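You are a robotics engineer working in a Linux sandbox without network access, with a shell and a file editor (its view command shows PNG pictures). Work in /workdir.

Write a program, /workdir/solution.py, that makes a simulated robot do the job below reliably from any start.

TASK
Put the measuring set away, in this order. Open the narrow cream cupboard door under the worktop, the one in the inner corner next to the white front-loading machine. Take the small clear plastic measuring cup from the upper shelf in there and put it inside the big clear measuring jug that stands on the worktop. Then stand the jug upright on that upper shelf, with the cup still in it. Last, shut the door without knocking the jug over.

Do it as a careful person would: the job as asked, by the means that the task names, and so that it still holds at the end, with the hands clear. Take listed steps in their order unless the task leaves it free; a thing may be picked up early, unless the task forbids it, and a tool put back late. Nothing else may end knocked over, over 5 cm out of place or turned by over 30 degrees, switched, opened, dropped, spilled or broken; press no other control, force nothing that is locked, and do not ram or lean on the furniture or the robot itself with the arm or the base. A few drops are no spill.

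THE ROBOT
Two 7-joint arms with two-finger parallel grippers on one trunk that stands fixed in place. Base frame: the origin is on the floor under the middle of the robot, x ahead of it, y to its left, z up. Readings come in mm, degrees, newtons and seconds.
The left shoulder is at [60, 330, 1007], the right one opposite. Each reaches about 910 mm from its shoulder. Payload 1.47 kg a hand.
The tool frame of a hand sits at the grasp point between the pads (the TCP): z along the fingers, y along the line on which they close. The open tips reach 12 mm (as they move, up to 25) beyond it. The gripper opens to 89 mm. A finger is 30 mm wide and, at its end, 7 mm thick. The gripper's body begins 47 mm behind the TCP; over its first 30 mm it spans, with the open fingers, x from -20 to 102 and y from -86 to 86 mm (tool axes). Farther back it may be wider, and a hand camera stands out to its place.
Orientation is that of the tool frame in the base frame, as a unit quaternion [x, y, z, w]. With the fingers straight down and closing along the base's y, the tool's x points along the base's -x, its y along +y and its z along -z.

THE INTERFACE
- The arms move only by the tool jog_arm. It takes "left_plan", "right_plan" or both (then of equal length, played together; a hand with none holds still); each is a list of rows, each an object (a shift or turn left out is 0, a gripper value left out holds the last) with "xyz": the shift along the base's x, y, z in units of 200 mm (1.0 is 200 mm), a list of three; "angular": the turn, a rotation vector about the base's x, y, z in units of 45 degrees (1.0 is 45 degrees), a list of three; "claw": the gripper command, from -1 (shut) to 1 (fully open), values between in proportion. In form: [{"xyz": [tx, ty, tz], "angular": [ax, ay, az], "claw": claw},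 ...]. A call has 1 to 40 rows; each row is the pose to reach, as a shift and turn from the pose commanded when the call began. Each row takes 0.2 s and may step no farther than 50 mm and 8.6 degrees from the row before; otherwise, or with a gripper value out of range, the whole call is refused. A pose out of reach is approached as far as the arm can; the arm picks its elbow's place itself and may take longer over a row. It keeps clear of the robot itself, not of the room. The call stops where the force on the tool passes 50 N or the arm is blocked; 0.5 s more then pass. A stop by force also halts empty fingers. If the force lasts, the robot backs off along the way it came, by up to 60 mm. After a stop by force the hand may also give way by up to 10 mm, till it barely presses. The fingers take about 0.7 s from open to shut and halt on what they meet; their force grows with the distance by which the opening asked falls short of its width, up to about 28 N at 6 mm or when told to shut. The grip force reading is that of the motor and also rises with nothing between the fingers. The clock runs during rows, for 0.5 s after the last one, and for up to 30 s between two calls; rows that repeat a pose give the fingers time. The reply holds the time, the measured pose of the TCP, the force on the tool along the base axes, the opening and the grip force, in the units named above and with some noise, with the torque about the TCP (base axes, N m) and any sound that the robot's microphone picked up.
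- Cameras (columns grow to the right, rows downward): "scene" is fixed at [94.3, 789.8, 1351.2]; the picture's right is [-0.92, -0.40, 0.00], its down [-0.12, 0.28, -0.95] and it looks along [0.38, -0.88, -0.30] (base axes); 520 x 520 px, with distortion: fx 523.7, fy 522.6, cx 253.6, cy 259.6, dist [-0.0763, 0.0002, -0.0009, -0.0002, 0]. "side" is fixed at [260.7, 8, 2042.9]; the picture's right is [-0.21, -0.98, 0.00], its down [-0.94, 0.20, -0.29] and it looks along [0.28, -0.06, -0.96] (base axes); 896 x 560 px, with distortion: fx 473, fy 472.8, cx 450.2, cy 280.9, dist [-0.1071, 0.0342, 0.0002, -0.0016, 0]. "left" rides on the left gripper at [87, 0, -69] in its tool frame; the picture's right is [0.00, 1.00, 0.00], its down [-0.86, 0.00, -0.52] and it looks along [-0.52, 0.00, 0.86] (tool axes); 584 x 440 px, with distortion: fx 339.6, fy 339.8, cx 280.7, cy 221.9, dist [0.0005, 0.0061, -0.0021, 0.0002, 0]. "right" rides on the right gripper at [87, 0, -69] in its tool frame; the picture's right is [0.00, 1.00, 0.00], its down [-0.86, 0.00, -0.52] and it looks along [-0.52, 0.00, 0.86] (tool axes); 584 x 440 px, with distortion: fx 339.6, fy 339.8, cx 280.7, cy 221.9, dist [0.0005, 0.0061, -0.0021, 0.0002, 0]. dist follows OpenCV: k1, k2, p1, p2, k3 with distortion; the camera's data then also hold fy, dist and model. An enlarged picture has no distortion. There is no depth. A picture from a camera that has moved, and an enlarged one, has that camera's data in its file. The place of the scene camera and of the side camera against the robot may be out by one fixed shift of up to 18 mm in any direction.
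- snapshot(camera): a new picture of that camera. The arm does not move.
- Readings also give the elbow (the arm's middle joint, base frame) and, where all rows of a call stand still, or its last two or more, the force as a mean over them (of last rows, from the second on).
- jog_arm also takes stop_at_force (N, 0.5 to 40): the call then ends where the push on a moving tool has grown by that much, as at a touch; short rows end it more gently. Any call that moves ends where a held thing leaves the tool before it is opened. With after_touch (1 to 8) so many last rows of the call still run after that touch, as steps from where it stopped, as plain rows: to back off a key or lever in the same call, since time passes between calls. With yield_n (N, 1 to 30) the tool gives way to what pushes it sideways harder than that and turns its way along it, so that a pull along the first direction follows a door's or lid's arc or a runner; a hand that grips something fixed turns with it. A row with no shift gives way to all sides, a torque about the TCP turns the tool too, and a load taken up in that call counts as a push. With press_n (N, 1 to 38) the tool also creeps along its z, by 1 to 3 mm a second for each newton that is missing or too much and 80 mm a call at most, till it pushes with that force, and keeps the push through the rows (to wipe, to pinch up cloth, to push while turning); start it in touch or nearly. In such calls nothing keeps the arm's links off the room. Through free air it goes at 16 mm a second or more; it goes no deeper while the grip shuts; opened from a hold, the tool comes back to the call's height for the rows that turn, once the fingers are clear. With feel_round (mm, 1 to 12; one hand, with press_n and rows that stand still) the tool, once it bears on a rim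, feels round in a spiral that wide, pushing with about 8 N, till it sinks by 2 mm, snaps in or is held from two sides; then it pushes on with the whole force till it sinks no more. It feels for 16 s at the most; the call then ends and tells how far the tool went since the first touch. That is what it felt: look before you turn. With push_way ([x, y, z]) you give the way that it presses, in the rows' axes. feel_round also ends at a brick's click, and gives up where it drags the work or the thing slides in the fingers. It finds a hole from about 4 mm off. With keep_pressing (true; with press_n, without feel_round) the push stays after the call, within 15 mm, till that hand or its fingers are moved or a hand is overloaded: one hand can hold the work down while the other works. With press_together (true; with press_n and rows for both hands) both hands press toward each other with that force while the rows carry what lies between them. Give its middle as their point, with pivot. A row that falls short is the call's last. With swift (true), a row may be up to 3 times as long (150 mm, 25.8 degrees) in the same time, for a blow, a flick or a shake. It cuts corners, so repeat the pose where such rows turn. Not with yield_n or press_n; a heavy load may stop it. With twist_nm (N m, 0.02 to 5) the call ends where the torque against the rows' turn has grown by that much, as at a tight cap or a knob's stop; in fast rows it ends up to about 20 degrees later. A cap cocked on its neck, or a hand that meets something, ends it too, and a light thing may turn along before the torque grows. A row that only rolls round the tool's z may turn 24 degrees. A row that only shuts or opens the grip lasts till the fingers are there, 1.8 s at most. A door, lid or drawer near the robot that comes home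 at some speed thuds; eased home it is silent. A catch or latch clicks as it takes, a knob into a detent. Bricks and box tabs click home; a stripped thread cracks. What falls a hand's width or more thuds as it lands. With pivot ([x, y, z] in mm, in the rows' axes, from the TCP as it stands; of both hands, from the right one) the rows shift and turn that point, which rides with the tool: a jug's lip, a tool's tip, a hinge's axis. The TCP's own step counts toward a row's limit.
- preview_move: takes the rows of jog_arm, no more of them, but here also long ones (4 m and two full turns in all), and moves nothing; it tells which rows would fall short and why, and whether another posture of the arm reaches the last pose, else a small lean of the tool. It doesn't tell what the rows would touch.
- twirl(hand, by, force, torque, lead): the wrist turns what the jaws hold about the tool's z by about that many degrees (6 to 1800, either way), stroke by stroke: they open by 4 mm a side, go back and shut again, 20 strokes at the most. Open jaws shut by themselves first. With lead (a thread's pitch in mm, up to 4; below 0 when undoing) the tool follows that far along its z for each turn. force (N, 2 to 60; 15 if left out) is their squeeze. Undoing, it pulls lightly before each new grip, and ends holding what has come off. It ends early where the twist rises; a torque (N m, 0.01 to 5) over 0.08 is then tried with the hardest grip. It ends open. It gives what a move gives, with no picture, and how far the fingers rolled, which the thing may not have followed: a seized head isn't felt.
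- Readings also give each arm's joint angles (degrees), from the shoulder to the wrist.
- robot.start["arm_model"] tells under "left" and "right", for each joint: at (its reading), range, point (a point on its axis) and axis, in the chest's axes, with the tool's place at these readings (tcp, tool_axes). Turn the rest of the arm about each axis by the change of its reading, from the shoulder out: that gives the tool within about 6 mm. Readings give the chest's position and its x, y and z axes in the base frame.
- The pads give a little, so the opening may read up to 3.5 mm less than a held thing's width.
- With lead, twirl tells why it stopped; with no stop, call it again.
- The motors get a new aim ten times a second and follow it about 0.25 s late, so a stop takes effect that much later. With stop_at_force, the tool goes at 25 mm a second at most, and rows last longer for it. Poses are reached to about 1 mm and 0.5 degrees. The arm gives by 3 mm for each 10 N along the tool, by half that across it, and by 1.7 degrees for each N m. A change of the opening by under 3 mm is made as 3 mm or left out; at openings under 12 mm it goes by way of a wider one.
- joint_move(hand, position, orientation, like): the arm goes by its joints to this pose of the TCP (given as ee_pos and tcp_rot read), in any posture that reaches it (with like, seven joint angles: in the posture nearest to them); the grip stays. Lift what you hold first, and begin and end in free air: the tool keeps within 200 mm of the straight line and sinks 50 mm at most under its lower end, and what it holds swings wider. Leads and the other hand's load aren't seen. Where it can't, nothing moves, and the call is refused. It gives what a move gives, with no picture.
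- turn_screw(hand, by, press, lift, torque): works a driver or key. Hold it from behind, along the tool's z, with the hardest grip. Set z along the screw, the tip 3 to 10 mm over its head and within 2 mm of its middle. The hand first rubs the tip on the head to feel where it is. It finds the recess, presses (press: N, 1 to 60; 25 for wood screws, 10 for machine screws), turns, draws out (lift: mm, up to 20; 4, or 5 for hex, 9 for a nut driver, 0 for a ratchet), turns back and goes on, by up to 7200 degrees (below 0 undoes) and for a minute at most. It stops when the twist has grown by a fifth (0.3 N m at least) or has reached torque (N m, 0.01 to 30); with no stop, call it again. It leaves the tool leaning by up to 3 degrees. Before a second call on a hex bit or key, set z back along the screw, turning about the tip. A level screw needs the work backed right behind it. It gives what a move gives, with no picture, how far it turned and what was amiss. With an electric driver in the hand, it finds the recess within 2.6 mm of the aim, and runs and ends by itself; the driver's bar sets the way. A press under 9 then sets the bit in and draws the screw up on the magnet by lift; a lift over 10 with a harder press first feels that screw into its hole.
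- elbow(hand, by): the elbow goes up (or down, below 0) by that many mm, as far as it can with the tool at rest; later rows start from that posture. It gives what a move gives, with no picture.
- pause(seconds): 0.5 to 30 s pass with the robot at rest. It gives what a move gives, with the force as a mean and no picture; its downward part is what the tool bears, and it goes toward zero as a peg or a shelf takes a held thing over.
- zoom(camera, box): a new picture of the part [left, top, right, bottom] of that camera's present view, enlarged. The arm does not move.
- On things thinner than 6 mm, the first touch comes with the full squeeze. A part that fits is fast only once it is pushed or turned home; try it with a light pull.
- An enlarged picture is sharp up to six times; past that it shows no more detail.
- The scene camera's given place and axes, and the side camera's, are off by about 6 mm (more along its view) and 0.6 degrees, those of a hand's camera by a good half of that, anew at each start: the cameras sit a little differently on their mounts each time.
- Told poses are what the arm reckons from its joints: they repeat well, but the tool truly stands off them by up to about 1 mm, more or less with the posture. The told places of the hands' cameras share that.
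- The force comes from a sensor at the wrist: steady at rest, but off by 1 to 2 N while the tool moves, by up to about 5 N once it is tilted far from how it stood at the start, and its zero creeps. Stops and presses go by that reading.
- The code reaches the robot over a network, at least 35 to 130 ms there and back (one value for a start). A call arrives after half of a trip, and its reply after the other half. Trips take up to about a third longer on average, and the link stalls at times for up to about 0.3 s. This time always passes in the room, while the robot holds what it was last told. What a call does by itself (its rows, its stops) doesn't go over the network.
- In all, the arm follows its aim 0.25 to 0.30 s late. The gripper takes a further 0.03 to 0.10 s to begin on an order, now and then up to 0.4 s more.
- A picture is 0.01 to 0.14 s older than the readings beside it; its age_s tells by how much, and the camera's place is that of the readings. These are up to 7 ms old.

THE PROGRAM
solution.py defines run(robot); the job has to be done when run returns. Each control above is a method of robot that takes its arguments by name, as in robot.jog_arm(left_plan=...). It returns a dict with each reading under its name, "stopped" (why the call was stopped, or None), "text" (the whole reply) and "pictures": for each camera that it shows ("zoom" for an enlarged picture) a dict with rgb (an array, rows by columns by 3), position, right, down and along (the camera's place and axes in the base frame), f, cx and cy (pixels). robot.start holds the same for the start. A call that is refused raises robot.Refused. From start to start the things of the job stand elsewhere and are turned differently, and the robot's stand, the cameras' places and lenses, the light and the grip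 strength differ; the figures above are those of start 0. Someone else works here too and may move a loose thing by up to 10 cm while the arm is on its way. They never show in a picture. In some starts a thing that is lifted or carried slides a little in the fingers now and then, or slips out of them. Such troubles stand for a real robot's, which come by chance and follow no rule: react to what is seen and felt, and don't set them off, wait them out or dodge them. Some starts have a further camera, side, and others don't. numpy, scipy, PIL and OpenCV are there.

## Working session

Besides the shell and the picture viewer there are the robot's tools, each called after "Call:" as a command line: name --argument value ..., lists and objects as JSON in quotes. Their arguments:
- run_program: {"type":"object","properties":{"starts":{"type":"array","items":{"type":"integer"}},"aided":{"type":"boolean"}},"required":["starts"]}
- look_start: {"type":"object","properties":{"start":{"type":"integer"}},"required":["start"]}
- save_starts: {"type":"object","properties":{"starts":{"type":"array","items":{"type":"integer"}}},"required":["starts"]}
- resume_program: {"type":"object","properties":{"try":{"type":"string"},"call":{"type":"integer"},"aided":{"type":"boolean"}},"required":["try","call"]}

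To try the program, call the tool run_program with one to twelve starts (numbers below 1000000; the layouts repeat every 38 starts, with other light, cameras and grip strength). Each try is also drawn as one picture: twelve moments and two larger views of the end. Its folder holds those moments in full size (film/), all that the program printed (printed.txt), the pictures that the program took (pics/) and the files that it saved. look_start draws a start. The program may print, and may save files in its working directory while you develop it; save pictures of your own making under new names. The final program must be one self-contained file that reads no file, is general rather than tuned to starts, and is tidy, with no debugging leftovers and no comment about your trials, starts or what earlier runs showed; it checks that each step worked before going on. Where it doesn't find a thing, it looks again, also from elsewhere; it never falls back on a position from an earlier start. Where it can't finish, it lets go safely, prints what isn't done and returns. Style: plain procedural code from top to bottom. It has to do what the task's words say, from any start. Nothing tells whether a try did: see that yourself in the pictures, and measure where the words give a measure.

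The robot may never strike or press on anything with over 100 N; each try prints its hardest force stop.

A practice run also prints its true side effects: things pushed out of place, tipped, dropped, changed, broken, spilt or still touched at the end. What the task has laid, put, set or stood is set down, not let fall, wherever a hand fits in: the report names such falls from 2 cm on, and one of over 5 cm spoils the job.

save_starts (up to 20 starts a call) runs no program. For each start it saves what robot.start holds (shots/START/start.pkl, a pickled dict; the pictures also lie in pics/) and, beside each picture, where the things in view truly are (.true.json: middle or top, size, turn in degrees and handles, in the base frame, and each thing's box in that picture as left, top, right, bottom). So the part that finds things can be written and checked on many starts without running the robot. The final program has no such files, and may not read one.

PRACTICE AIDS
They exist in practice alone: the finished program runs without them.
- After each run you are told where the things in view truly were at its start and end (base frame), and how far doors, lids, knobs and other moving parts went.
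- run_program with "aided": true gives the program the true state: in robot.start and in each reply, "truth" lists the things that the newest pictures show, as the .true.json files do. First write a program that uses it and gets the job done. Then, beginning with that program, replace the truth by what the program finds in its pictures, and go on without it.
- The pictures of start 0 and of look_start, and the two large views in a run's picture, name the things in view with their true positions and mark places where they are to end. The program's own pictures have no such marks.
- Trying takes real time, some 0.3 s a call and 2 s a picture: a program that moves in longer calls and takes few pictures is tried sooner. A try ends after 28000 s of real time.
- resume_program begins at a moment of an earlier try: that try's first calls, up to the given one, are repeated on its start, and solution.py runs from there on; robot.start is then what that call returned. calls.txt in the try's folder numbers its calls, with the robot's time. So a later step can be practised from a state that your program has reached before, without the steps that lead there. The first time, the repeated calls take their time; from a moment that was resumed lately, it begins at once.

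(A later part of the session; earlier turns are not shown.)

View /workdir/dev/m1.png

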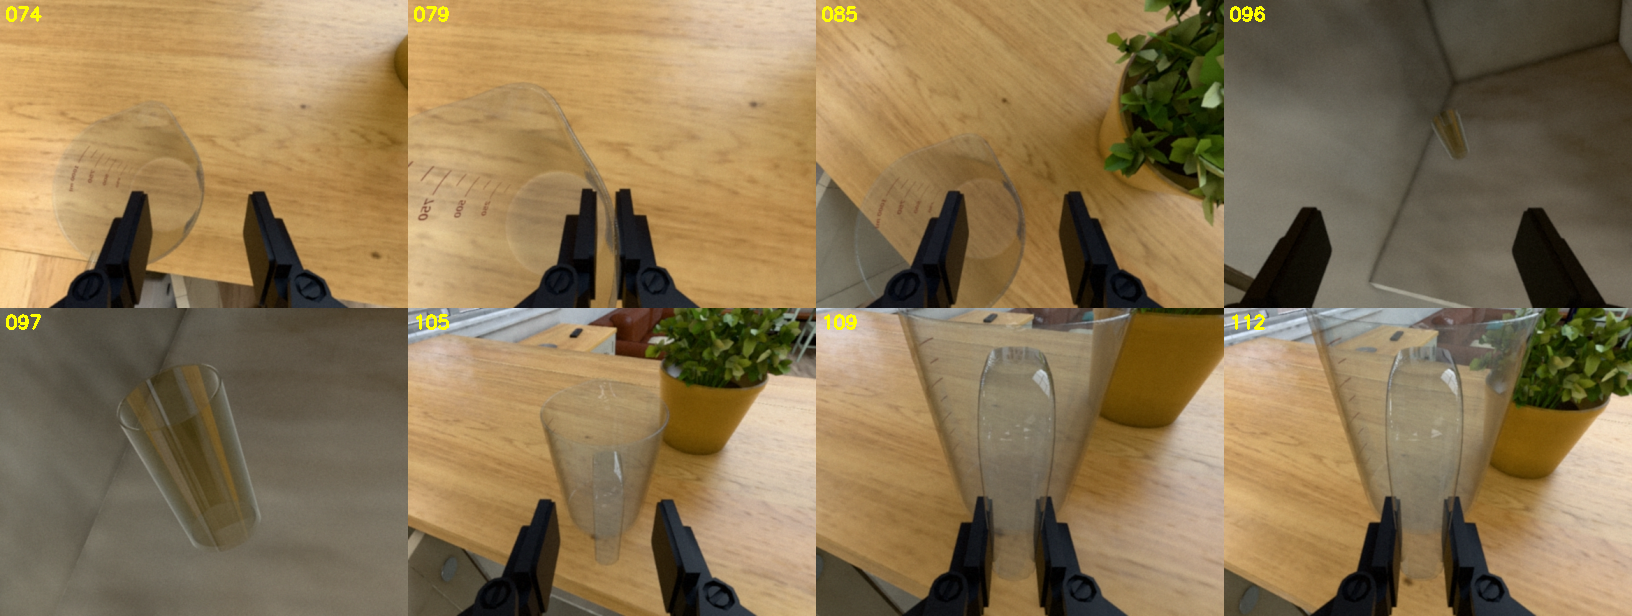

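Call:
run_program --starts '[198,199,200,201,202,203,204,205,206,207,208,209]' --aided false

```text
start 198: the program ran to its end; ended at 588 s after 219 calls; force stops 0; side effects: none; picture: runs/062_start198/film.png
truly, at the start (base frame, mm): corner cupboard door middle [604.0, -120.0, 530.0], turned to 0.0 degrees (shut 0.0, open 72.0); measuring jug middle [710.0, -168.0, 1008.0], turned 178.0 degrees; potted thyme middle [577.0, -450.0, 1046.0], turned -135.0 degrees
truly, at the end (base frame, mm): corner cupboard door middle [604.0, -120.0, 530.0], turned to -0.0 degrees (shut 0.0, open 72.0); egg water measure middle [739.0, -271.0, 575.0], turned 106.0 degrees; measuring jug middle [733.0, -289.0, 605.0], turned 137.0 degrees; top corner cupboard shelf top [823.0, -337.0, 533.0], turned -135.0 degrees
truly, parts that move: corner cupboard door turns from 0 (shut) to 72 (open) degrees: 0 at the start, 0 to 69.6 on the way, -0 at the end; tumble dryer power button slides from 0 (shut) to 2 (open) mm: -0 at the start, -0 to -0 on the way, -0 at the end; tumble dryer start button slides from 0 (shut) to 2 (open) mm: -0 at the start, -0 to -0 on the way, -0 at the end; tumble dryer programme dial turns from 0 (shut) to 300 (open) degrees: -0 at the start, -0 to -0 on the way, -0 at the end; tumble dryer door turns from 0 (shut) to 100 (open) degrees: 0 at the start, 0 to 0 on the way, 0 at the end; dishwasher door turns from 0 (shut) to 88 (open) degrees: -0 at the start, -0 to -0 on the way, -0 at the end

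start 199: the program ran to its end; ended at 181 s after 50 calls; force stops 0; side effects: none; picture: runs/062_start199/film.png
truly, at the start (base frame, mm): corner cupboard door middle [746.0, 22.0, 530.0], turned to 0.0 degrees (shut 0.0, open 72.0); measuring jug middle [674.0, -141.0, 1008.0], turned -172.0 degrees
truly, at the end (base frame, mm): corner cupboard door middle [701.0, 225.0, 530.0], turned to 69.4 degrees (shut 0.0, open 72.0); egg water measure middle [901.0, -307.0, 571.0], turned -47.0 degrees; measuring jug middle [674.0, -141.0, 1008.0], turned -172.0 degrees; top corner cupboard shelf top [964.0, -196.0, 533.0], turned -135.0 degrees; tumble dryer start button middle [803.0, 232.0, 762.0], slid to -0.0 (shut 0.0, open 2.0); tumble dryer power button middle [761.0, 274.0, 762.0], slid to -0.0 (shut 0.0, open 2.0)
truly, parts that move: corner cupboard door turns from 0 (shut) to 72 (open) degrees: 0 at the start, 0 to 69.4 on the way, 69.4 at the end; tumble dryer programme dial turns from 0 (shut) to 300 (open) degrees: -0 at the start, -0 to -0 on the way, -0 at the end; tumble dryer power button slides from 0 (shut) to 2 (open) mm: -0 at the start, -0 to -0 on the way, -0 at the end; tumble dryer start button slides from 0 (shut) to 2 (open) mm: -0 at the start, -0 to -0 on the way, -0 at the end; washing machine start button slides from 0 (shut) to 2 (open) mm: -0 at the start, -0 to -0 on the way, -0 at the end; tumble dryer door turns from 0 (shut) to 100 (open) degrees: 0 at the start, 0 to 0 on the way, 0 at the end
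Not done: put the cup into the jug; stand the jug on the shelf; shut the door

start 200: the program ran to its end; ended at 705 s after 261 calls; force stops 0; side effects: none; picture: runs/062_start200/film.png
truly, at the start (base frame, mm): corner cupboard door middle [604.0, -120.0, 530.0], turned to 0.0 degrees (shut 0.0, open 72.0); measuring jug middle [853.0, -32.0, 1008.0], turned 23.0 degrees
truly, at the end (base frame, mm): corner cupboard door middle [604.0, -120.0, 530.0], turned to -0.0 degrees (shut 0.0, open 72.0); egg water measure middle [722.0, -254.0, 575.0], turned -3.0 degrees; measuring jug middle [708.0, -242.0, 605.0], turned 135.0 degrees; top corner cupboard shelf top [823.0, -337.0, 533.0], turned -135.0 degrees
truly, parts that move: corner cupboard door turns from 0 (shut) to 72 (open) degrees: 0 at the start, 0 to 69.8 on the way, -0 at the end; tumble dryer programme dial turns from 0 (shut) to 300 (open) degrees: -0 at the start, -0 to -0 on the way, -0 at the end; tumble dryer power button slides from 0 (shut) to 2 (open) mm: -0 at the start, -0 to -0 on the way, -0 at the end; tumble dryer start button slides from 0 (shut) to 2 (open) mm: -0 at the start, -0 to -0 on the way, -0 at the end; tumble dryer door turns from 0 (shut) to 100 (open) degrees: 0 at the start, 0 to 0 on the way, 0 at the end; kettle switch turns from 0 (shut) to 14 (open) degrees: 0 at the start, 0 to 0 on the way, 0 at the end; dishwasher door turns from 0 (shut) to 88 (open) degrees: -0 at the start, -0 to -0 on the way, -0 at the end

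start 201: the program ran to its end; ended at 666 s after 251 calls; force stops 0; side effects: none; picture: runs/062_start201/film.png
truly, at the start (base frame, mm): corner cupboard door middle [604.0, -190.0, 530.0], turned to 0.0 degrees (shut 0.0, open 72.0); measuring jug middle [638.0, -189.0, 1008.0], turned 39.0 degrees
truly, at the end (base frame, mm): corner cupboard door middle [604.0, -190.0, 530.0], turned to -0.0 degrees (shut 0.0, open 72.0); egg water measure middle [748.0, -355.0, 575.0], turned 150.0 degrees; measuring jug middle [733.0, -341.0, 605.0], turned 135.0 degrees; top corner cupboard shelf top [823.0, -408.0, 533.0], turned -135.0 degrees
truly, parts that move: corner cupboard door turns from 0 (shut) to 72 (open) degrees: 0 at the start, 0 to 70.4 on the way, -0 at the end; tumble dryer programme dial turns from 0 (shut) to 300 (open) degrees: -0 at the start, -0 to -0 on the way, -0 at the end; tumble dryer power button slides from 0 (shut) to 2 (open) mm: -0 at the start, -0 to -0 on the way, -0 at the end; tumble dryer start button slides from 0 (shut) to 2 (open) mm: -0 at the start, -0 to -0 on the way, -0 at the end; tumble dryer door turns from 0 (shut) to 100 (open) degrees: 0 at the start, 0 to 0 on the way, 0 at the end

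start 202: the program ran to its end; ended at 640 s after 234 calls; force stops 0; side effects: none; picture: runs/062_start202/film.png
truly, at the start (base frame, mm): corner cupboard door middle [675.0, -49.0, 530.0], turned to 0.0 degrees (shut 0.0, open 72.0); measuring jug middle [578.0, -236.0, 1008.0], turned 87.0 degrees
truly, at the end (base frame, mm): corner cupboard door middle [675.0, -49.0, 530.0], turned to -0.0 degrees (shut 0.0, open 72.0); egg water measure middle [808.0, -199.0, 575.0], turned -34.0 degrees; measuring jug middle [794.0, -195.0, 605.0], turned 154.0 degrees; top corner cupboard shelf top [893.0, -267.0, 533.0], turned -135.0 degrees
truly, parts that move: corner cupboard door turns from 0 (shut) to 72 (open) degrees: 0 at the start, 0 to 70.2 on the way, -0 at the end; tumble dryer start button slides from 0 (shut) to 2 (open) mm: -0 at the start, -0 to -0 on the way, -0 at the end; tumble dryer power button slides from 0 (shut) to 2 (open) mm: -0 at the start, -0 to -0 on the way, -0 at the end; tumble dryer programme dial turns from 0 (shut) to 300 (open) degrees: -0 at the start, -0 to -0 on the way, -0 at the end; dishwasher door turns from 0 (shut) to 88 (open) degrees: -0 at the start, -0 to -0 on the way, -0 at the end; tumble dryer door turns from 0 (shut) to 100 (open) degrees: 0 at the start, 0 to 0 on the way, 0 at the end

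start 203: the program ran to its end; ended at 722 s after 268 calls; force stops 0; side effects: none; picture: runs/062_start203/film.png
truly, at the start (base frame, mm): corner cupboard door middle [612.0, 343.0, 530.0], turned to 0.0 degrees (shut 0.0, open 72.0); measuring jug middle [662.0, 270.0, 1008.0], turned -62.0 degrees
truly, at the end (base frame, mm): corner cupboard door middle [612.0, 343.0, 530.0], turned to -0.0 degrees (shut 0.0, open 72.0); egg water measure middle [808.0, 344.0, 575.0], turned -65.0 degrees; measuring jug middle [791.0, 343.0, 605.0], turned -175.0 degrees; top corner cupboard shelf top [921.0, 343.0, 533.0], turned -90.0 degrees
truly, parts that move: corner cupboard door turns from 0 (shut) to 72 (open) degrees: 0 at the start, 0 to 69.6 on the way, -0 at the end; tumble dryer power button slides from 0 (shut) to 2 (open) mm: -0 at the start, -0 to -0 on the way, -0 at the end; tumble dryer programme dial turns from 0 (shut) to 300 (open) degrees: -0 at the start, -0 to -0 on the way, -0 at the end; tumble dryer start button slides from 0 (shut) to 2 (open) mm: -0 at the start, -0 to -0 on the way, -0 at the end; tumble dryer door turns from 0 (shut) to 100 (open) degrees: 0 at the start, 0 to 0 on the way, 0 at the end; dishwasher door turns from 0 (shut) to 88 (open) degrees: -0 at the start, -0 to -0 on the way, -0 at the end

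start 204: the program ran to its end; ended at 602 s after 243 calls; force stops 0; side effects: none; picture: runs/062_start204/film.png
truly, at the start (base frame, mm): corner cupboard door middle [604.0, -190.0, 530.0], turned to 0.0 degrees (shut 0.0, open 72.0); measuring jug middle [403.0, -495.0, 1008.0], turned 74.0 degrees
truly, at the end (base frame, mm): corner cupboard door middle [604.0, -190.0, 530.0], turned to -0.0 degrees (shut 0.0, open 72.0); egg water measure middle [723.0, -305.0, 575.0], turned 106.0 degrees; measuring jug middle [708.0, -295.0, 605.0], turned 154.0 degrees; top corner cupboard shelf top [823.0, -408.0, 533.0], turned -135.0 degrees
truly, parts that move: corner cupboard door turns from 0 (shut) to 72 (open) degrees: 0 at the start, 0 to 69.1 on the way, -0 at the end; tumble dryer power button slides from 0 (shut) to 2 (open) mm: -0 at the start, -0 to -0 on the way, -0 at the end; tumble dryer start button slides from 0 (shut) to 2 (open) mm: -0 at the start, -0 to -0 on the way, -0 at the end; tumble dryer programme dial turns from 0 (shut) to 300 (open) degrees: -0 at the start, -0 to -0 on the way, -0 at the end; tumble dryer door turns from 0 (shut) to 100 (open) degrees: 0 at the start, 0 to 0 on the way, 0 at the end; dishwasher door turns from 0 (shut) to 88 (open) degrees: -0 at the start, -0 to -0 on the way, -0 at the end

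start 205: the program ran to its end; ended at 811 s after 315 calls; force stops 0; side effects: none; picture: runs/062_start205/film.png
truly, at the start (base frame, mm): corner cupboard door middle [604.0, -120.0, 530.0], turned to 0.0 degrees (shut 0.0, open 72.0); measuring jug middle [654.0, -150.0, 1008.0], turned 162.0 degrees
truly, at the end (base frame, mm): corner cupboard door middle [604.0, -120.0, 530.0], turned to -0.0 degrees (shut 0.0, open 72.0); egg water measure middle [734.0, -244.0, 575.0], turned -99.0 degrees; measuring jug middle [717.0, -230.0, 605.0], turned 139.0 degrees; top corner cupboard shelf top [823.0, -337.0, 533.0], turned -135.0 degrees
truly, parts that move: corner cupboard door turns from 0 (shut) to 72 (open) degrees: 0 at the start, 0 to 70.1 on the way, -0 at the end; tumble dryer power button slides from 0 (shut) to 2 (open) mm: -0 at the start, -0 to -0 on the way, -0 at the end; tumble dryer start button slides from 0 (shut) to 2 (open) mm: -0 at the start, -0 to -0 on the way, -0 at the end; tumble dryer programme dial turns from 0 (shut) to 300 (open) degrees: -0 at the start, -0 to -0 on the way, -0 at the end; dishwasher door turns from 0 (shut) to 88 (open) degrees: -0 at the start, -0 to -0 on the way, -0 at the end; tumble dryer door turns from 0 (shut) to 100 (open) degrees: 0 at the start, 0 to 0 on the way, 0 at the end

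start 206: the program ran to its end; ended at 546 s after 222 calls; force stops 0; side effects: none; picture: runs/062_start206/film.png
truly, at the start (base frame, mm): corner cupboard door middle [604.0, -120.0, 530.0], turned to 0.0 degrees (shut 0.0, open 72.0); measuring jug middle [732.0, -65.0, 1008.0], turned -145.0 degrees
truly, at the end (base frame, mm): corner cupboard door middle [604.0, -120.0, 530.0], turned to -0.0 degrees (shut 0.0, open 72.0); egg water measure middle [721.0, -247.0, 575.0], turned -12.0 degrees; measuring jug middle [710.0, -233.0, 605.0], turned 130.0 degrees
truly, parts that move: corner cupboard door turns from 0 (shut) to 72 (open) degrees: 0 at the start, 0 to 69.9 on the way, -0 at the end; tumble dryer start button slides from 0 (shut) to 2 (open) mm: -0 at the start, -0 to -0 on the way, -0 at the end; tumble dryer power button slides from 0 (shut) to 2 (open) mm: -0 at the start, -0 to -0 on the way, -0 at the end; tumble dryer programme dial turns from 0 (shut) to 300 (open) degrees: -0 at the start, -0 to -0 on the way, -0 at the end; tumble dryer door turns from 0 (shut) to 100 (open) degrees: 0 at the start, 0 to 0 on the way, 0 at the end; washing machine start button slides from 0 (shut) to 2 (open) mm: -0 at the start, -0 to -0 on the way, -0 at the end

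start 207: the program ran to its end; ended at 539 s after 217 calls; force stops 0; side effects: none; picture: runs/062_start207/film.png
truly, at the start (base frame, mm): corner cupboard door middle [604.0, -120.0, 530.0], turned to 0.0 degrees (shut 0.0, open 72.0); measuring jug middle [807.0, -357.0, 1008.0], turned 139.0 degrees
truly, at the end (base frame, mm): corner cupboard door middle [604.0, -120.0, 530.0], turned to -0.0 degrees (shut 0.0, open 72.0); egg water measure middle [742.0, -260.0, 575.0], turned 86.0 degrees; measuring jug middle [731.0, -246.0, 605.0], turned 133.0 degrees; top corner cupboard shelf top [823.0, -337.0, 533.0], turned -135.0 degrees
truly, parts that move: corner cupboard door turns from 0 (shut) to 72 (open) degrees: 0 at the start, 0 to 70 on the way, -0 at the end; tumble dryer power button slides from 0 (shut) to 2 (open) mm: -0 at the start, -0 to -0 on the way, -0 at the end; tumble dryer start button slides from 0 (shut) to 2 (open) mm: -0 at the start, -0 to -0 on the way, -0 at the end; tumble dryer programme dial turns from 0 (shut) to 300 (open) degrees: -0 at the start, -0 to -0 on the way, -0 at the end; tumble dryer door turns from 0 (shut) to 100 (open) degrees: 0 at the start, 0 to 0 on the way, 0 at the end; dishwasher door turns from 0 (shut) to 88 (open) degrees: -0 at the start, -0 to -0 on the way, -0 at the end; washing machine start button slides from 0 (shut) to 2 (open) mm: -0 at the start, -0 to -0 on the way, -0 at the end

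start 208: the program ran to its end; ended at 680 s after 258 calls; force stops 0; side effects: none; picture: runs/062_start208/film.png
truly, at the start (base frame, mm): corner cupboard door middle [604.0, -120.0, 530.0], turned to 0.0 degrees (shut 0.0, open 72.0); measuring jug middle [669.0, -425.0, 1008.0], turned 81.0 degrees
truly, at the end (base frame, mm): corner cupboard door middle [604.0, -120.0, 530.0], turned to -0.0 degrees (shut 0.0, open 72.0); egg water measure middle [726.0, -210.0, 575.0], turned 85.0 degrees; measuring jug middle [736.0, -219.0, 605.0], turned 137.0 degrees; top corner cupboard shelf top [823.0, -337.0, 533.0], turned -135.0 degrees
truly, parts that move: corner cupboard door turns from 0 (shut) to 72 (open) degrees: 0 at the start, 0 to 69.3 on the way, -0 at the end; tumble dryer start button slides from 0 (shut) to 2 (open) mm: -0 at the start, -0 to -0 on the way, -0 at the end; tumble dryer power button slides from 0 (shut) to 2 (open) mm: -0 at the start, -0 to -0 on the way, -0 at the end; tumble dryer programme dial turns from 0 (shut) to 300 (open) degrees: -0 at the start, -0 to -0 on the way, -0 at the end; tumble dryer door turns from 0 (shut) to 100 (open) degrees: 0 at the start, 0 to 0 on the way, 0 at the end; dishwasher door turns from 0 (shut) to 88 (open) degrees: -0 at the start, -0 to -0 on the way, -0 at the end

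start 209: the program ran to its end; ended at 1172 s after 468 calls; force stops 0; side effects: none; picture: runs/062_start209/film.png
truly, at the start (base frame, mm): corner cupboard door middle [710.0, -84.0, 530.0], turned to 0.0 degrees (shut 0.0, open 72.0); measuring jug middle [523.0, -353.0, 1008.0], turned 120.0 degrees
truly, at the end (base frame, mm): corner cupboard door middle [710.0, -84.0, 530.0], turned to -0.0 degrees (shut 0.0, open 72.0); egg water measure middle [833.0, -223.0, 575.0], turned -155.0 degrees; measuring jug middle [818.0, -215.0, 605.0], turned 145.0 degrees; top corner cupboard shelf top [929.0, -302.0, 533.0], turned -135.0 degrees
truly, parts that move: corner cupboard door turns from 0 (shut) to 72 (open) degrees: 0 at the start, 0 to 70.2 on the way, -0 at the end; tumble dryer start button slides from 0 (shut) to 2 (open) mm: -0 at the start, -0 to -0 on the way, -0 at the end; tumble dryer power button slides from 0 (shut) to 2 (open) mm: -0 at the start, -0 to -0 on the way, -0 at the end; tumble dryer programme dial turns from 0 (shut) to 300 (open) degrees: -0 at the start, -0 to -0 on the way, -0 at the end; tumble dryer door turns from 0 (shut) to 100 (open) degrees: 0 at the start, 0 to 0 on the way, 0 at the end; washing machine start button slides from 0 (shut) to 2 (open) mm: -0 at the start, -0 to -0 on the way, -0 at the end; dishwasher door turns from 0 (shut) to 88 (open) degrees: -0 at the start, -0 to -0 on the way, -0 at the end
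```

```bash
cd /workdir && md5sum solution.py /tmp/main_061.py && for d in runs/062_*; do echo "$d: $(head -c 200 $d/printed.txt)"; done
```

```text
6932250189ccacbbb2f3eee804019777  solution.py
6932250189ccacbbb2f3eee804019777  /tmp/main_061.py
runs/062_start198: 
runs/062_start199: Not done: put the cup into the jug; stand the jug on the shelf; shut the door
runs/062_start200: 
runs/062_start201: 
runs/062_start202: 
runs/062_start203: 
runs/062_start204: 
runs/062_start205: 
runs/062_start206: 
runs/062_start207: 
runs/062_start208: 
runs/062_start209: 
```

View /workdir/runs/062_start209/film.png

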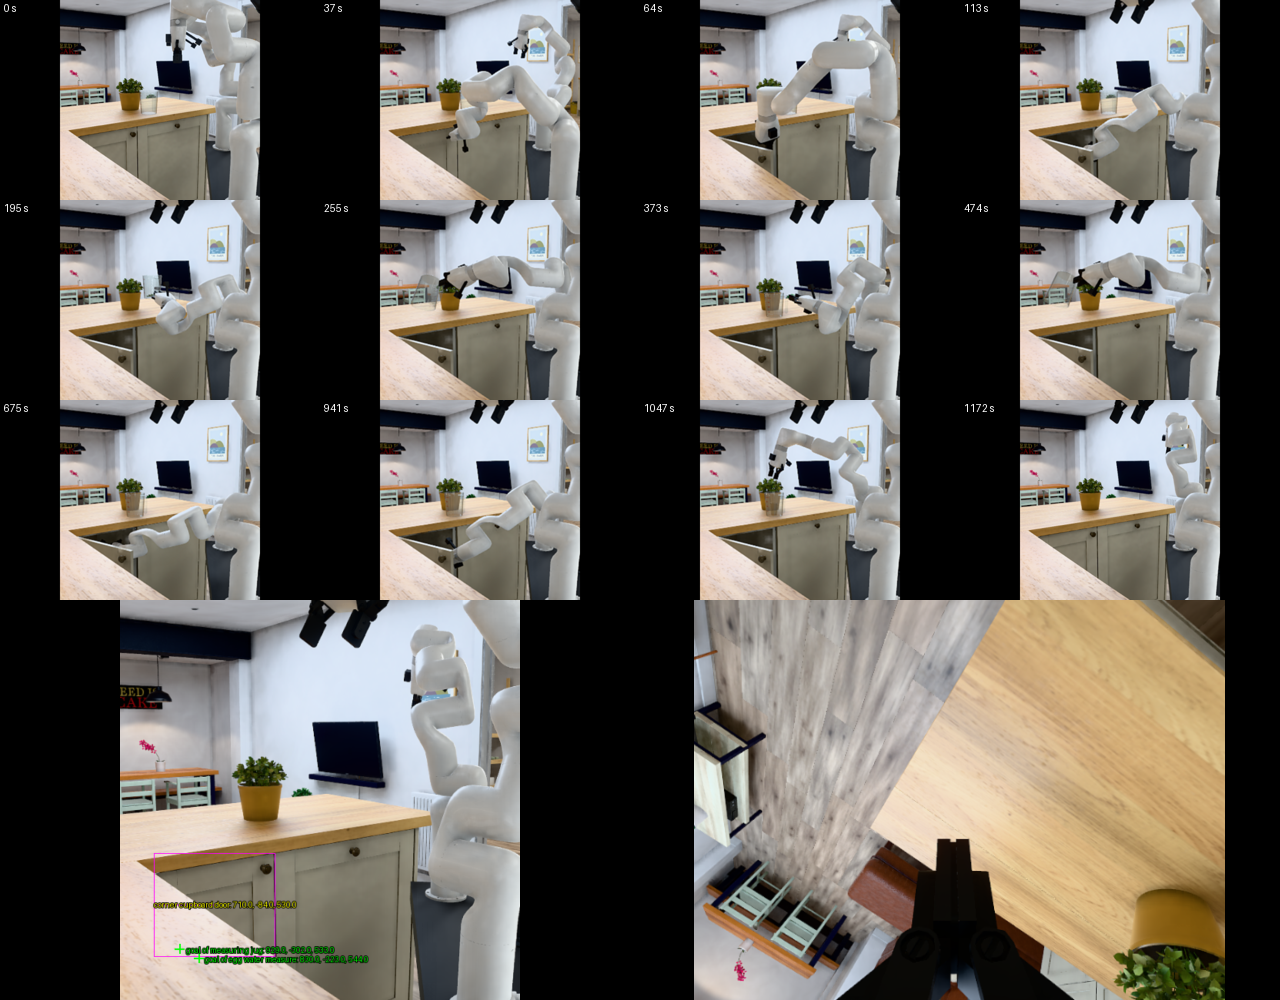

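View /workdir/runs/062_start199/film.png

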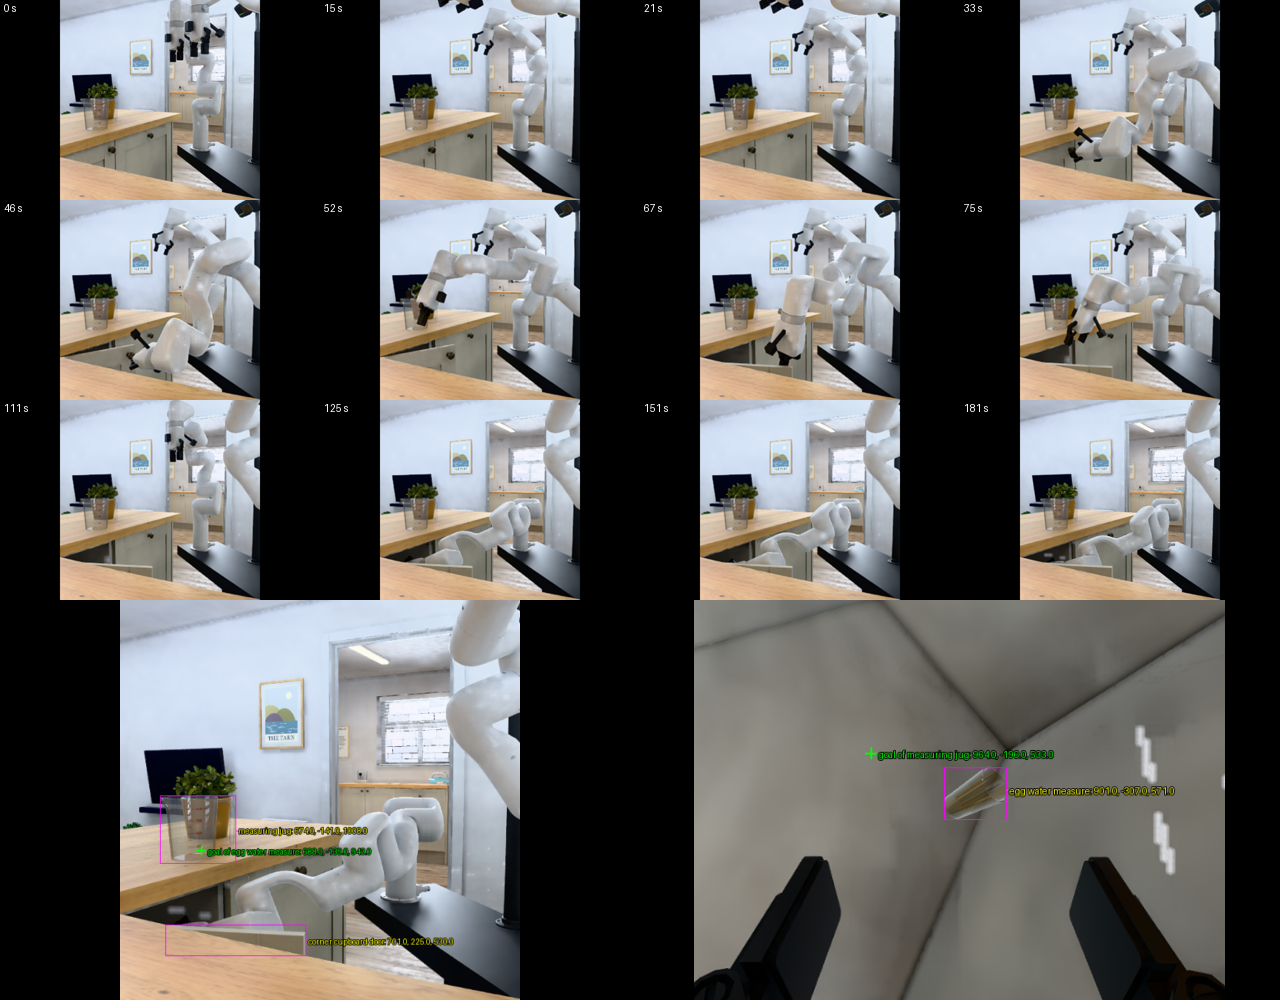

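Call:
run_program --starts '[210,211,212,213,214,215,216,217,218,219,220,221]' --aided false

```text
start 210: the program ran to its end; ended at 451 s after 183 calls; force stops 0; side effects: none; picture: runs/063_start210/film.png
truly, at the start (base frame, mm): corner cupboard door middle [604.0, -190.0, 530.0], turned to 0.0 degrees (shut 0.0, open 72.0); measuring jug middle [787.0, -84.0, 1008.0], turned -64.0 degrees
truly, at the end (base frame, mm): corner cupboard door middle [604.0, -190.0, 530.0], turned to -0.0 degrees (shut 0.0, open 72.0); egg water measure middle [721.0, -354.0, 575.0], turned 33.0 degrees; measuring jug middle [706.0, -345.0, 605.0], turned 145.0 degrees; top corner cupboard shelf top [823.0, -408.0, 533.0], turned -135.0 degrees
truly, parts that move: corner cupboard door turns from 0 (shut) to 72 (open) degrees: 0 at the start, 0 to 69.2 on the way, -0 at the end; tumble dryer programme dial turns from 0 (shut) to 300 (open) degrees: -0 at the start, -0 to -0 on the way, -0 at the end; tumble dryer power button slides from 0 (shut) to 2 (open) mm: -0 at the start, -0 to -0 on the way, -0 at the end; tumble dryer start button slides from 0 (shut) to 2 (open) mm: -0 at the start, -0 to -0 on the way, -0 at the end; tumble dryer door turns from 0 (shut) to 100 (open) degrees: 0 at the start, 0 to 0 on the way, 0 at the end; kettle switch turns from 0 (shut) to 14 (open) degrees: 0 at the start, 0 to 0 on the way, 0 at the end; dishwasher door turns from 0 (shut) to 88 (open) degrees: -0 at the start, -0 to -0 on the way, -0 at the end

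start 211: the program ran to its end; ended at 600 s after 233 calls; force stops 0; side effects: none; picture: runs/063_start211/film.png
truly, at the start (base frame, mm): corner cupboard door middle [710.0, -84.0, 530.0], turned to 0.0 degrees (shut 0.0, open 72.0); measuring jug middle [775.0, -295.0, 1008.0], turned -154.0 degrees
truly, at the end (base frame, mm): corner cupboard door middle [710.0, -84.0, 530.0], turned to -0.0 degrees (shut 0.0, open 72.0); egg water measure middle [852.0, -238.0, 575.0], turned 6.0 degrees; measuring jug middle [837.0, -226.0, 605.0], turned 148.0 degrees; top corner cupboard shelf top [929.0, -302.0, 533.0], turned -135.0 degrees
truly, parts that move: corner cupboard door turns from 0 (shut) to 72 (open) degrees: 0 at the start, 0 to 70 on the way, -0 at the end; tumble dryer programme dial turns from 0 (shut) to 300 (open) degrees: -0 at the start, -0 to -0 on the way, -0 at the end; tumble dryer power button slides from 0 (shut) to 2 (open) mm: -0 at the start, -0 to -0 on the way, -0 at the end; dishwasher door turns from 0 (shut) to 88 (open) degrees: -0 at the start, -0 to -0 on the way, -0 at the end; tumble dryer door turns from 0 (shut) to 100 (open) degrees: 0 at the start, 0 to 0 on the way, 0 at the end; tumble dryer start button slides from 0 (shut) to 2 (open) mm: -0 at the start, -0 to -0 on the way, -0 at the end

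start 212: the program ran to its end; ended at 424 s after 177 calls; force stops 0; side effects: none; picture: runs/063_start212/film.png
truly, at the start (base frame, mm): corner cupboard door middle [675.0, -261.0, 530.0], turned to 0.0 degrees (shut 0.0, open 72.0); measuring jug middle [610.0, -421.0, 1008.0], turned 144.0 degrees
truly, at the end (base frame, mm): corner cupboard door middle [675.0, -261.0, 530.0], turned to -0.0 degrees (shut 0.0, open 72.0); egg water measure middle [792.0, -412.0, 575.0], turned 50.0 degrees; measuring jug middle [781.0, -395.0, 605.0], turned 130.0 degrees; top corner cupboard shelf top [894.0, -479.0, 533.0], turned -135.0 degrees
truly, parts that move: corner cupboard door turns from 0 (shut) to 72 (open) degrees: 0 at the start, 0 to 69 on the way, -0 at the end; tumble dryer programme dial turns from 0 (shut) to 300 (open) degrees: -0 at the start, -0 to -0 on the way, -0 at the end; tumble dryer power button slides from 0 (shut) to 2 (open) mm: -0 at the start, -0 to -0 on the way, -0 at the end; tumble dryer start button slides from 0 (shut) to 2 (open) mm: -0 at the start, -0 to -0 on the way, -0 at the end; tumble dryer door turns from 0 (shut) to 100 (open) degrees: 0 at the start, 0 to 0 on the way, 0 at the end; dishwasher door turns from 0 (shut) to 88 (open) degrees: -0 at the start, -0 to -0 on the way, -0 at the end

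start 213: the program ran to its end; ended at 576 s after 221 calls; force stops 0; side effects: none; picture: runs/063_start213/film.png
truly, at the start (base frame, mm): corner cupboard door middle [675.0, -190.0, 530.0], turned to 0.0 degrees (shut 0.0, open 72.0); measuring jug middle [768.0, -206.0, 1008.0], turned -14.0 degrees
truly, at the end (base frame, mm): corner cupboard door middle [675.0, -190.0, 530.0], turned to -0.0 degrees (shut 0.0, open 72.0); egg water measure middle [767.0, -333.0, 575.0], turned -82.0 degrees; measuring jug middle [785.0, -313.0, 605.0], turned 132.0 degrees; top corner cupboard shelf top [894.0, -408.0, 533.0], turned -135.0 degrees
truly, parts that move: corner cupboard door turns from 0 (shut) to 72 (open) degrees: 0 at the start, 0 to 69.5 on the way, -0 at the end; tumble dryer start button slides from 0 (shut) to 2 (open) mm: -0 at the start, -0 to -0 on the way, -0 at the end; tumble dryer power button slides from 0 (shut) to 2 (open) mm: -0 at the start, -0 to -0 on the way, -0 at the end; tumble dryer programme dial turns from 0 (shut) to 300 (open) degrees: -0 at the start, -0 to -0 on the way, -0 at the end; tumble dryer door turns from 0 (shut) to 100 (open) degrees: 0 at the start, 0 to 0 on the way, 0 at the end; dishwasher door turns from 0 (shut) to 88 (open) degrees: -0 at the start, -0 to -0 on the way, -0 at the end

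start 214: the program ran to its end; ended at 399 s after 150 calls; force stops 0; side effects: none; picture: runs/063_start214/film.png
truly, at the start (base frame, mm): corner cupboard door middle [675.0, -120.0, 530.0], turned to 0.0 degrees (shut 0.0, open 72.0); measuring jug middle [715.0, -209.0, 1008.0], turned -89.0 degrees
truly, at the end (base frame, mm): corner cupboard door middle [675.0, -120.0, 530.0], turned to -0.0 degrees (shut 0.0, open 72.0); egg water measure middle [809.0, -275.0, 575.0], turned -76.0 degrees; measuring jug middle [796.0, -262.0, 605.0], turned 130.0 degrees; top corner cupboard shelf top [893.0, -338.0, 533.0], turned -135.0 degrees
truly, parts that move: corner cupboard door turns from 0 (shut) to 72 (open) degrees: 0 at the start, 0 to 69.6 on the way, -0 at the end; tumble dryer start button slides from 0 (shut) to 2 (open) mm: -0 at the start, -0 to -0 on the way, -0 at the end; tumble dryer power button slides from 0 (shut) to 2 (open) mm: -0 at the start, -0 to -0 on the way, -0 at the end; tumble dryer programme dial turns from 0 (shut) to 300 (open) degrees: -0 at the start, -0 to -0 on the way, -0 at the end; tumble dryer door turns from 0 (shut) to 100 (open) degrees: 0 at the start, 0 to 0 on the way, 0 at the end; washing machine start button slides from 0 (shut) to 2 (open) mm: -0 at the start, -0 to -0 on the way, -0 at the end

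start 215: the program ran to its end; ended at 460 s after 174 calls; force stops 0; side effects: none; picture: runs/063_start215/film.png
truly, at the start (base frame, mm): corner cupboard door middle [604.0, -190.0, 530.0], turned to 0.0 degrees (shut 0.0, open 72.0); measuring jug middle [823.0, -220.0, 1008.0], turned 7.0 degrees
truly, at the end (base frame, mm): corner cupboard door middle [604.0, -190.0, 530.0], turned to -0.0 degrees (shut 0.0, open 72.0); egg water measure middle [706.0, -338.0, 575.0], turned -37.0 degrees; measuring jug middle [715.0, -315.0, 605.0], turned 159.0 degrees; top corner cupboard shelf top [823.0, -408.0, 533.0], turned -135.0 degrees
truly, parts that move: corner cupboard door turns from 0 (shut) to 72 (open) degrees: 0 at the start, 0 to 71 on the way, -0 at the end; tumble dryer power button slides from 0 (shut) to 2 (open) mm: -0 at the start, -0 to -0 on the way, -0 at the end; tumble dryer start button slides from 0 (shut) to 2 (open) mm: -0 at the start, -0 to -0 on the way, -0 at the end; tumble dryer programme dial turns from 0 (shut) to 300 (open) degrees: -0 at the start, -0 to -0 on the way, -0 at the end; tumble dryer door turns from 0 (shut) to 100 (open) degrees: 0 at the start, 0 to 0 on the way, 0 at the end; dishwasher door turns from 0 (shut) to 88 (open) degrees: -0 at the start, -0 to -0 on the way, -0 at the end; kettle switch turns from 0 (shut) to 14 (open) degrees: 0 at the start, 0 to 0 on the way, 0 at the end

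start 216: the program ran to its end; ended at 469 s after 177 calls; force stops 0; side effects: none; picture: runs/063_start216/film.png
truly, at the start (base frame, mm): corner cupboard door middle [512.0, 343.0, 530.0], turned to 0.0 degrees (shut 0.0, open 72.0); measuring jug middle [670.0, 536.0, 1008.0], turned 170.0 degrees
truly, at the end (base frame, mm): corner cupboard door middle [512.0, 343.0, 530.0], turned to -0.0 degrees (shut 0.0, open 72.0); egg water measure middle [746.0, 377.0, 575.0], turned 86.0 degrees; measuring jug middle [731.0, 368.0, 605.0], turned -154.0 degrees
truly, parts that move: corner cupboard door turns from 0 (shut) to 72 (open) degrees: 0 at the start, 0 to 60.8 on the way, -0 at the end; tumble dryer start button slides from 0 (shut) to 2 (open) mm: -0 at the start, -0 to -0 on the way, -0 at the end; dishwasher door turns from 0 (shut) to 88 (open) degrees: -0 at the start, -0 to -0 on the way, -0 at the end; tumble dryer programme dial turns from 0 (shut) to 300 (open) degrees: -0 at the start, -0 to -0 on the way, -0 at the end; tumble dryer door turns from 0 (shut) to 100 (open) degrees: 0 at the start, 0 to 0 on the way, 0 at the end; tumble dryer power button slides from 0 (shut) to 2 (open) mm: -0 at the start, -0 to -0 on the way, -0 at the end

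start 217: the program ran to its end; ended at 721 s after 280 calls; force stops 0; side effects: none; picture: runs/063_start217/film.png
truly, at the start (base frame, mm): corner cupboard door middle [604.0, -120.0, 530.0], turned to 0.0 degrees (shut 0.0, open 72.0); measuring jug middle [802.0, -134.0, 1008.0], turned 5.0 degrees
truly, at the end (base frame, mm): corner cupboard door middle [604.0, -120.0, 530.0], turned to -0.0 degrees (shut 0.0, open 72.0); egg water measure middle [707.0, -250.0, 575.0], turned -34.0 degrees; measuring jug middle [703.0, -245.0, 605.0], turned 157.0 degrees; top corner cupboard shelf top [823.0, -338.0, 533.0], turned -135.0 degrees
truly, parts that move: corner cupboard door turns from 0 (shut) to 72 (open) degrees: 0 at the start, 0 to 69.7 on the way, -0 at the end; tumble dryer power button slides from 0 (shut) to 2 (open) mm: -0 at the start, -0 to -0 on the way, -0 at the end; tumble dryer programme dial turns from 0 (shut) to 300 (open) degrees: -0 at the start, -0 to -0 on the way, -0 at the end; tumble dryer start button slides from 0 (shut) to 2 (open) mm: -0 at the start, -0 to -0 on the way, -0 at the end; tumble dryer door turns from 0 (shut) to 100 (open) degrees: 0 at the start, 0 to 0 on the way, 0 at the end; dishwasher door turns from 0 (shut) to 88 (open) degrees: -0 at the start, -0 to -0 on the way, -0 at the end; washing machine start button slides from 0 (shut) to 2 (open) mm: -0 at the start, -0 to -0 on the way, -0 at the end

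start 218: the program ran to its end; ended at 650 s after 257 calls; force stops 0; side effects: none; picture: runs/063_start218/film.png
truly, at the start (base frame, mm): corner cupboard door middle [675.0, -49.0, 530.0], turned to 0.0 degrees (shut 0.0, open 72.0); measuring jug middle [734.0, -178.0, 1008.0], turned 89.0 degrees
truly, at the end (base frame, mm): corner cupboard door middle [675.0, -49.0, 530.0], turned to -0.0 degrees (shut 0.0, open 72.0); egg water measure middle [821.0, -219.0, 575.0], turned 139.0 degrees; measuring jug middle [809.0, -206.0, 605.0], turned 140.0 degrees
truly, parts that move: corner cupboard door turns from 0 (shut) to 72 (open) degrees: 0 at the start, 0 to 70.1 on the way, -0 at the end; tumble dryer start button slides from 0 (shut) to 2 (open) mm: -0 at the start, -0 to -0 on the way, -0 at the end; tumble dryer power button slides from 0 (shut) to 2 (open) mm: -0 at the start, -0 to -0 on the way, -0 at the end; tumble dryer programme dial turns from 0 (shut) to 300 (open) degrees: -0 at the start, -0 to -0 on the way, -0 at the end; dishwasher door turns from 0 (shut) to 88 (open) degrees: -0 at the start, -0 to -0 on the way, -0 at the end; tumble dryer door turns from 0 (shut) to 100 (open) degrees: 0 at the start, 0 to 0 on the way, 0 at the end

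start 219: the program ran to its end; ended at 406 s after 150 calls; force stops 0; side effects: none; picture: runs/063_start219/film.png
truly, at the start (base frame, mm): corner cupboard door middle [640.0, -84.0, 530.0], turned to 0.0 degrees (shut 0.0, open 72.0); measuring jug middle [653.0, -185.0, 1008.0], turned -62.0 degrees
truly, at the end (base frame, mm): corner cupboard door middle [640.0, -84.0, 530.0], turned to -0.0 degrees (shut 0.0, open 72.0); egg water measure middle [758.0, -248.0, 575.0], turned -152.0 degrees; measuring jug middle [745.0, -235.0, 605.0], turned 130.0 degrees; top corner cupboard shelf top [858.0, -302.0, 533.0], turned -135.0 degrees; tumble dryer start button middle [697.0, 126.0, 762.0], slid to -0.0 (shut 0.0, open 2.0); tumble dryer power button middle [655.0, 168.0, 762.0], slid to -0.0 (shut 0.0, open 2.0); tumble dryer programme dial middle [532.0, 279.0, 778.0], turned to -0.0 degrees (shut 0.0, open 300.0)
truly, parts that move: corner cupboard door turns from 0 (shut) to 72 (open) degrees: 0 at the start, 0 to 71 on the way, -0 at the end; tumble dryer programme dial turns from 0 (shut) to 300 (open) degrees: -0 at the start, -0 to -0 on the way, -0 at the end; tumble dryer power button slides from 0 (shut) to 2 (open) mm: -0 at the start, -0 to -0 on the way, -0 at the end; tumble dryer start button slides from 0 (shut) to 2 (open) mm: -0 at the start, -0 to -0 on the way, -0 at the end; tumble dryer door turns from 0 (shut) to 100 (open) degrees: 0 at the start, 0 to 0 on the way, 0 at the end; dishwasher door turns from 0 (shut) to 88 (open) degrees: -0 at the start, -0 to -0 on the way, -0 at the end
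Not done: shut the door

start 220: the program ran to its end; ended at 421 s after 165 calls; force stops 0; side effects: none; picture: runs/063_start220/film.png
truly, at the start (base frame, mm): corner cupboard door middle [675.0, -120.0, 530.0], turned to 0.0 degrees (shut 0.0, open 72.0); measuring jug middle [861.0, -412.0, 1008.0], turned -26.0 degrees
truly, at the end (base frame, mm): corner cupboard door middle [675.0, -120.0, 530.0], turned to -0.0 degrees (shut 0.0, open 72.0); egg water measure middle [827.0, -284.0, 575.0], turned 92.0 degrees; measuring jug middle [819.0, -274.0, 605.0], turned 135.0 degrees; top corner cupboard shelf top [893.0, -337.0, 533.0], turned -135.0 degrees
truly, parts that move: corner cupboard door turns from 0 (shut) to 72 (open) degrees: 0 at the start, 0 to 69.4 on the way, -0 at the end; tumble dryer start button slides from 0 (shut) to 2 (open) mm: -0 at the start, -0 to -0 on the way, -0 at the end; tumble dryer power button slides from 0 (shut) to 2 (open) mm: -0 at the start, -0 to -0 on the way, -0 at the end; tumble dryer programme dial turns from 0 (shut) to 300 (open) degrees: -0 at the start, -0 to -0 on the way, -0 at the end; dishwasher door turns from 0 (shut) to 88 (open) degrees: -0 at the start, -0 to -0 on the way, -0 at the end; tumble dryer door turns from 0 (shut) to 100 (open) degrees: 0 at the start, 0 to 0 on the way, 0 at the end

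start 221: the program ran to its end; ended at 682 s after 260 calls; force stops 0; side effects: none; picture: runs/063_start221/film.png
truly, at the start (base frame, mm): corner cupboard door middle [675.0, -120.0, 530.0], turned to 0.0 degrees (shut 0.0, open 72.0); measuring jug middle [708.0, -277.0, 1008.0], turned -53.0 degrees
truly, at the end (base frame, mm): corner cupboard door middle [675.0, -120.0, 530.0], turned to -0.0 degrees (shut 0.0, open 72.0); egg water measure middle [797.0, -252.0, 575.0], turned -134.0 degrees; measuring jug middle [786.0, -239.0, 605.0], turned 136.0 degrees; top corner cupboard shelf top [893.0, -338.0, 533.0], turned -135.0 degrees
truly, parts that move: corner cupboard door turns from 0 (shut) to 72 (open) degrees: 0 at the start, 0 to 69 on the way, -0 at the end; tumble dryer start button slides from 0 (shut) to 2 (open) mm: -0 at the start, -0 to -0 on the way, -0 at the end; tumble dryer power button slides from 0 (shut) to 2 (open) mm: -0 at the start, -0 to -0 on the way, -0 at the end; tumble dryer programme dial turns from 0 (shut) to 300 (open) degrees: -0 at the start, -0 to -0 on the way, -0 at the end; dishwasher door turns from 0 (shut) to 88 (open) degrees: -0 at the start, -0 to -0 on the way, -0 at the end; tumble dryer door turns from 0 (shut) to 100 (open) degrees: 0 at the start, 0 to 0 on the way, 0 at the end
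```

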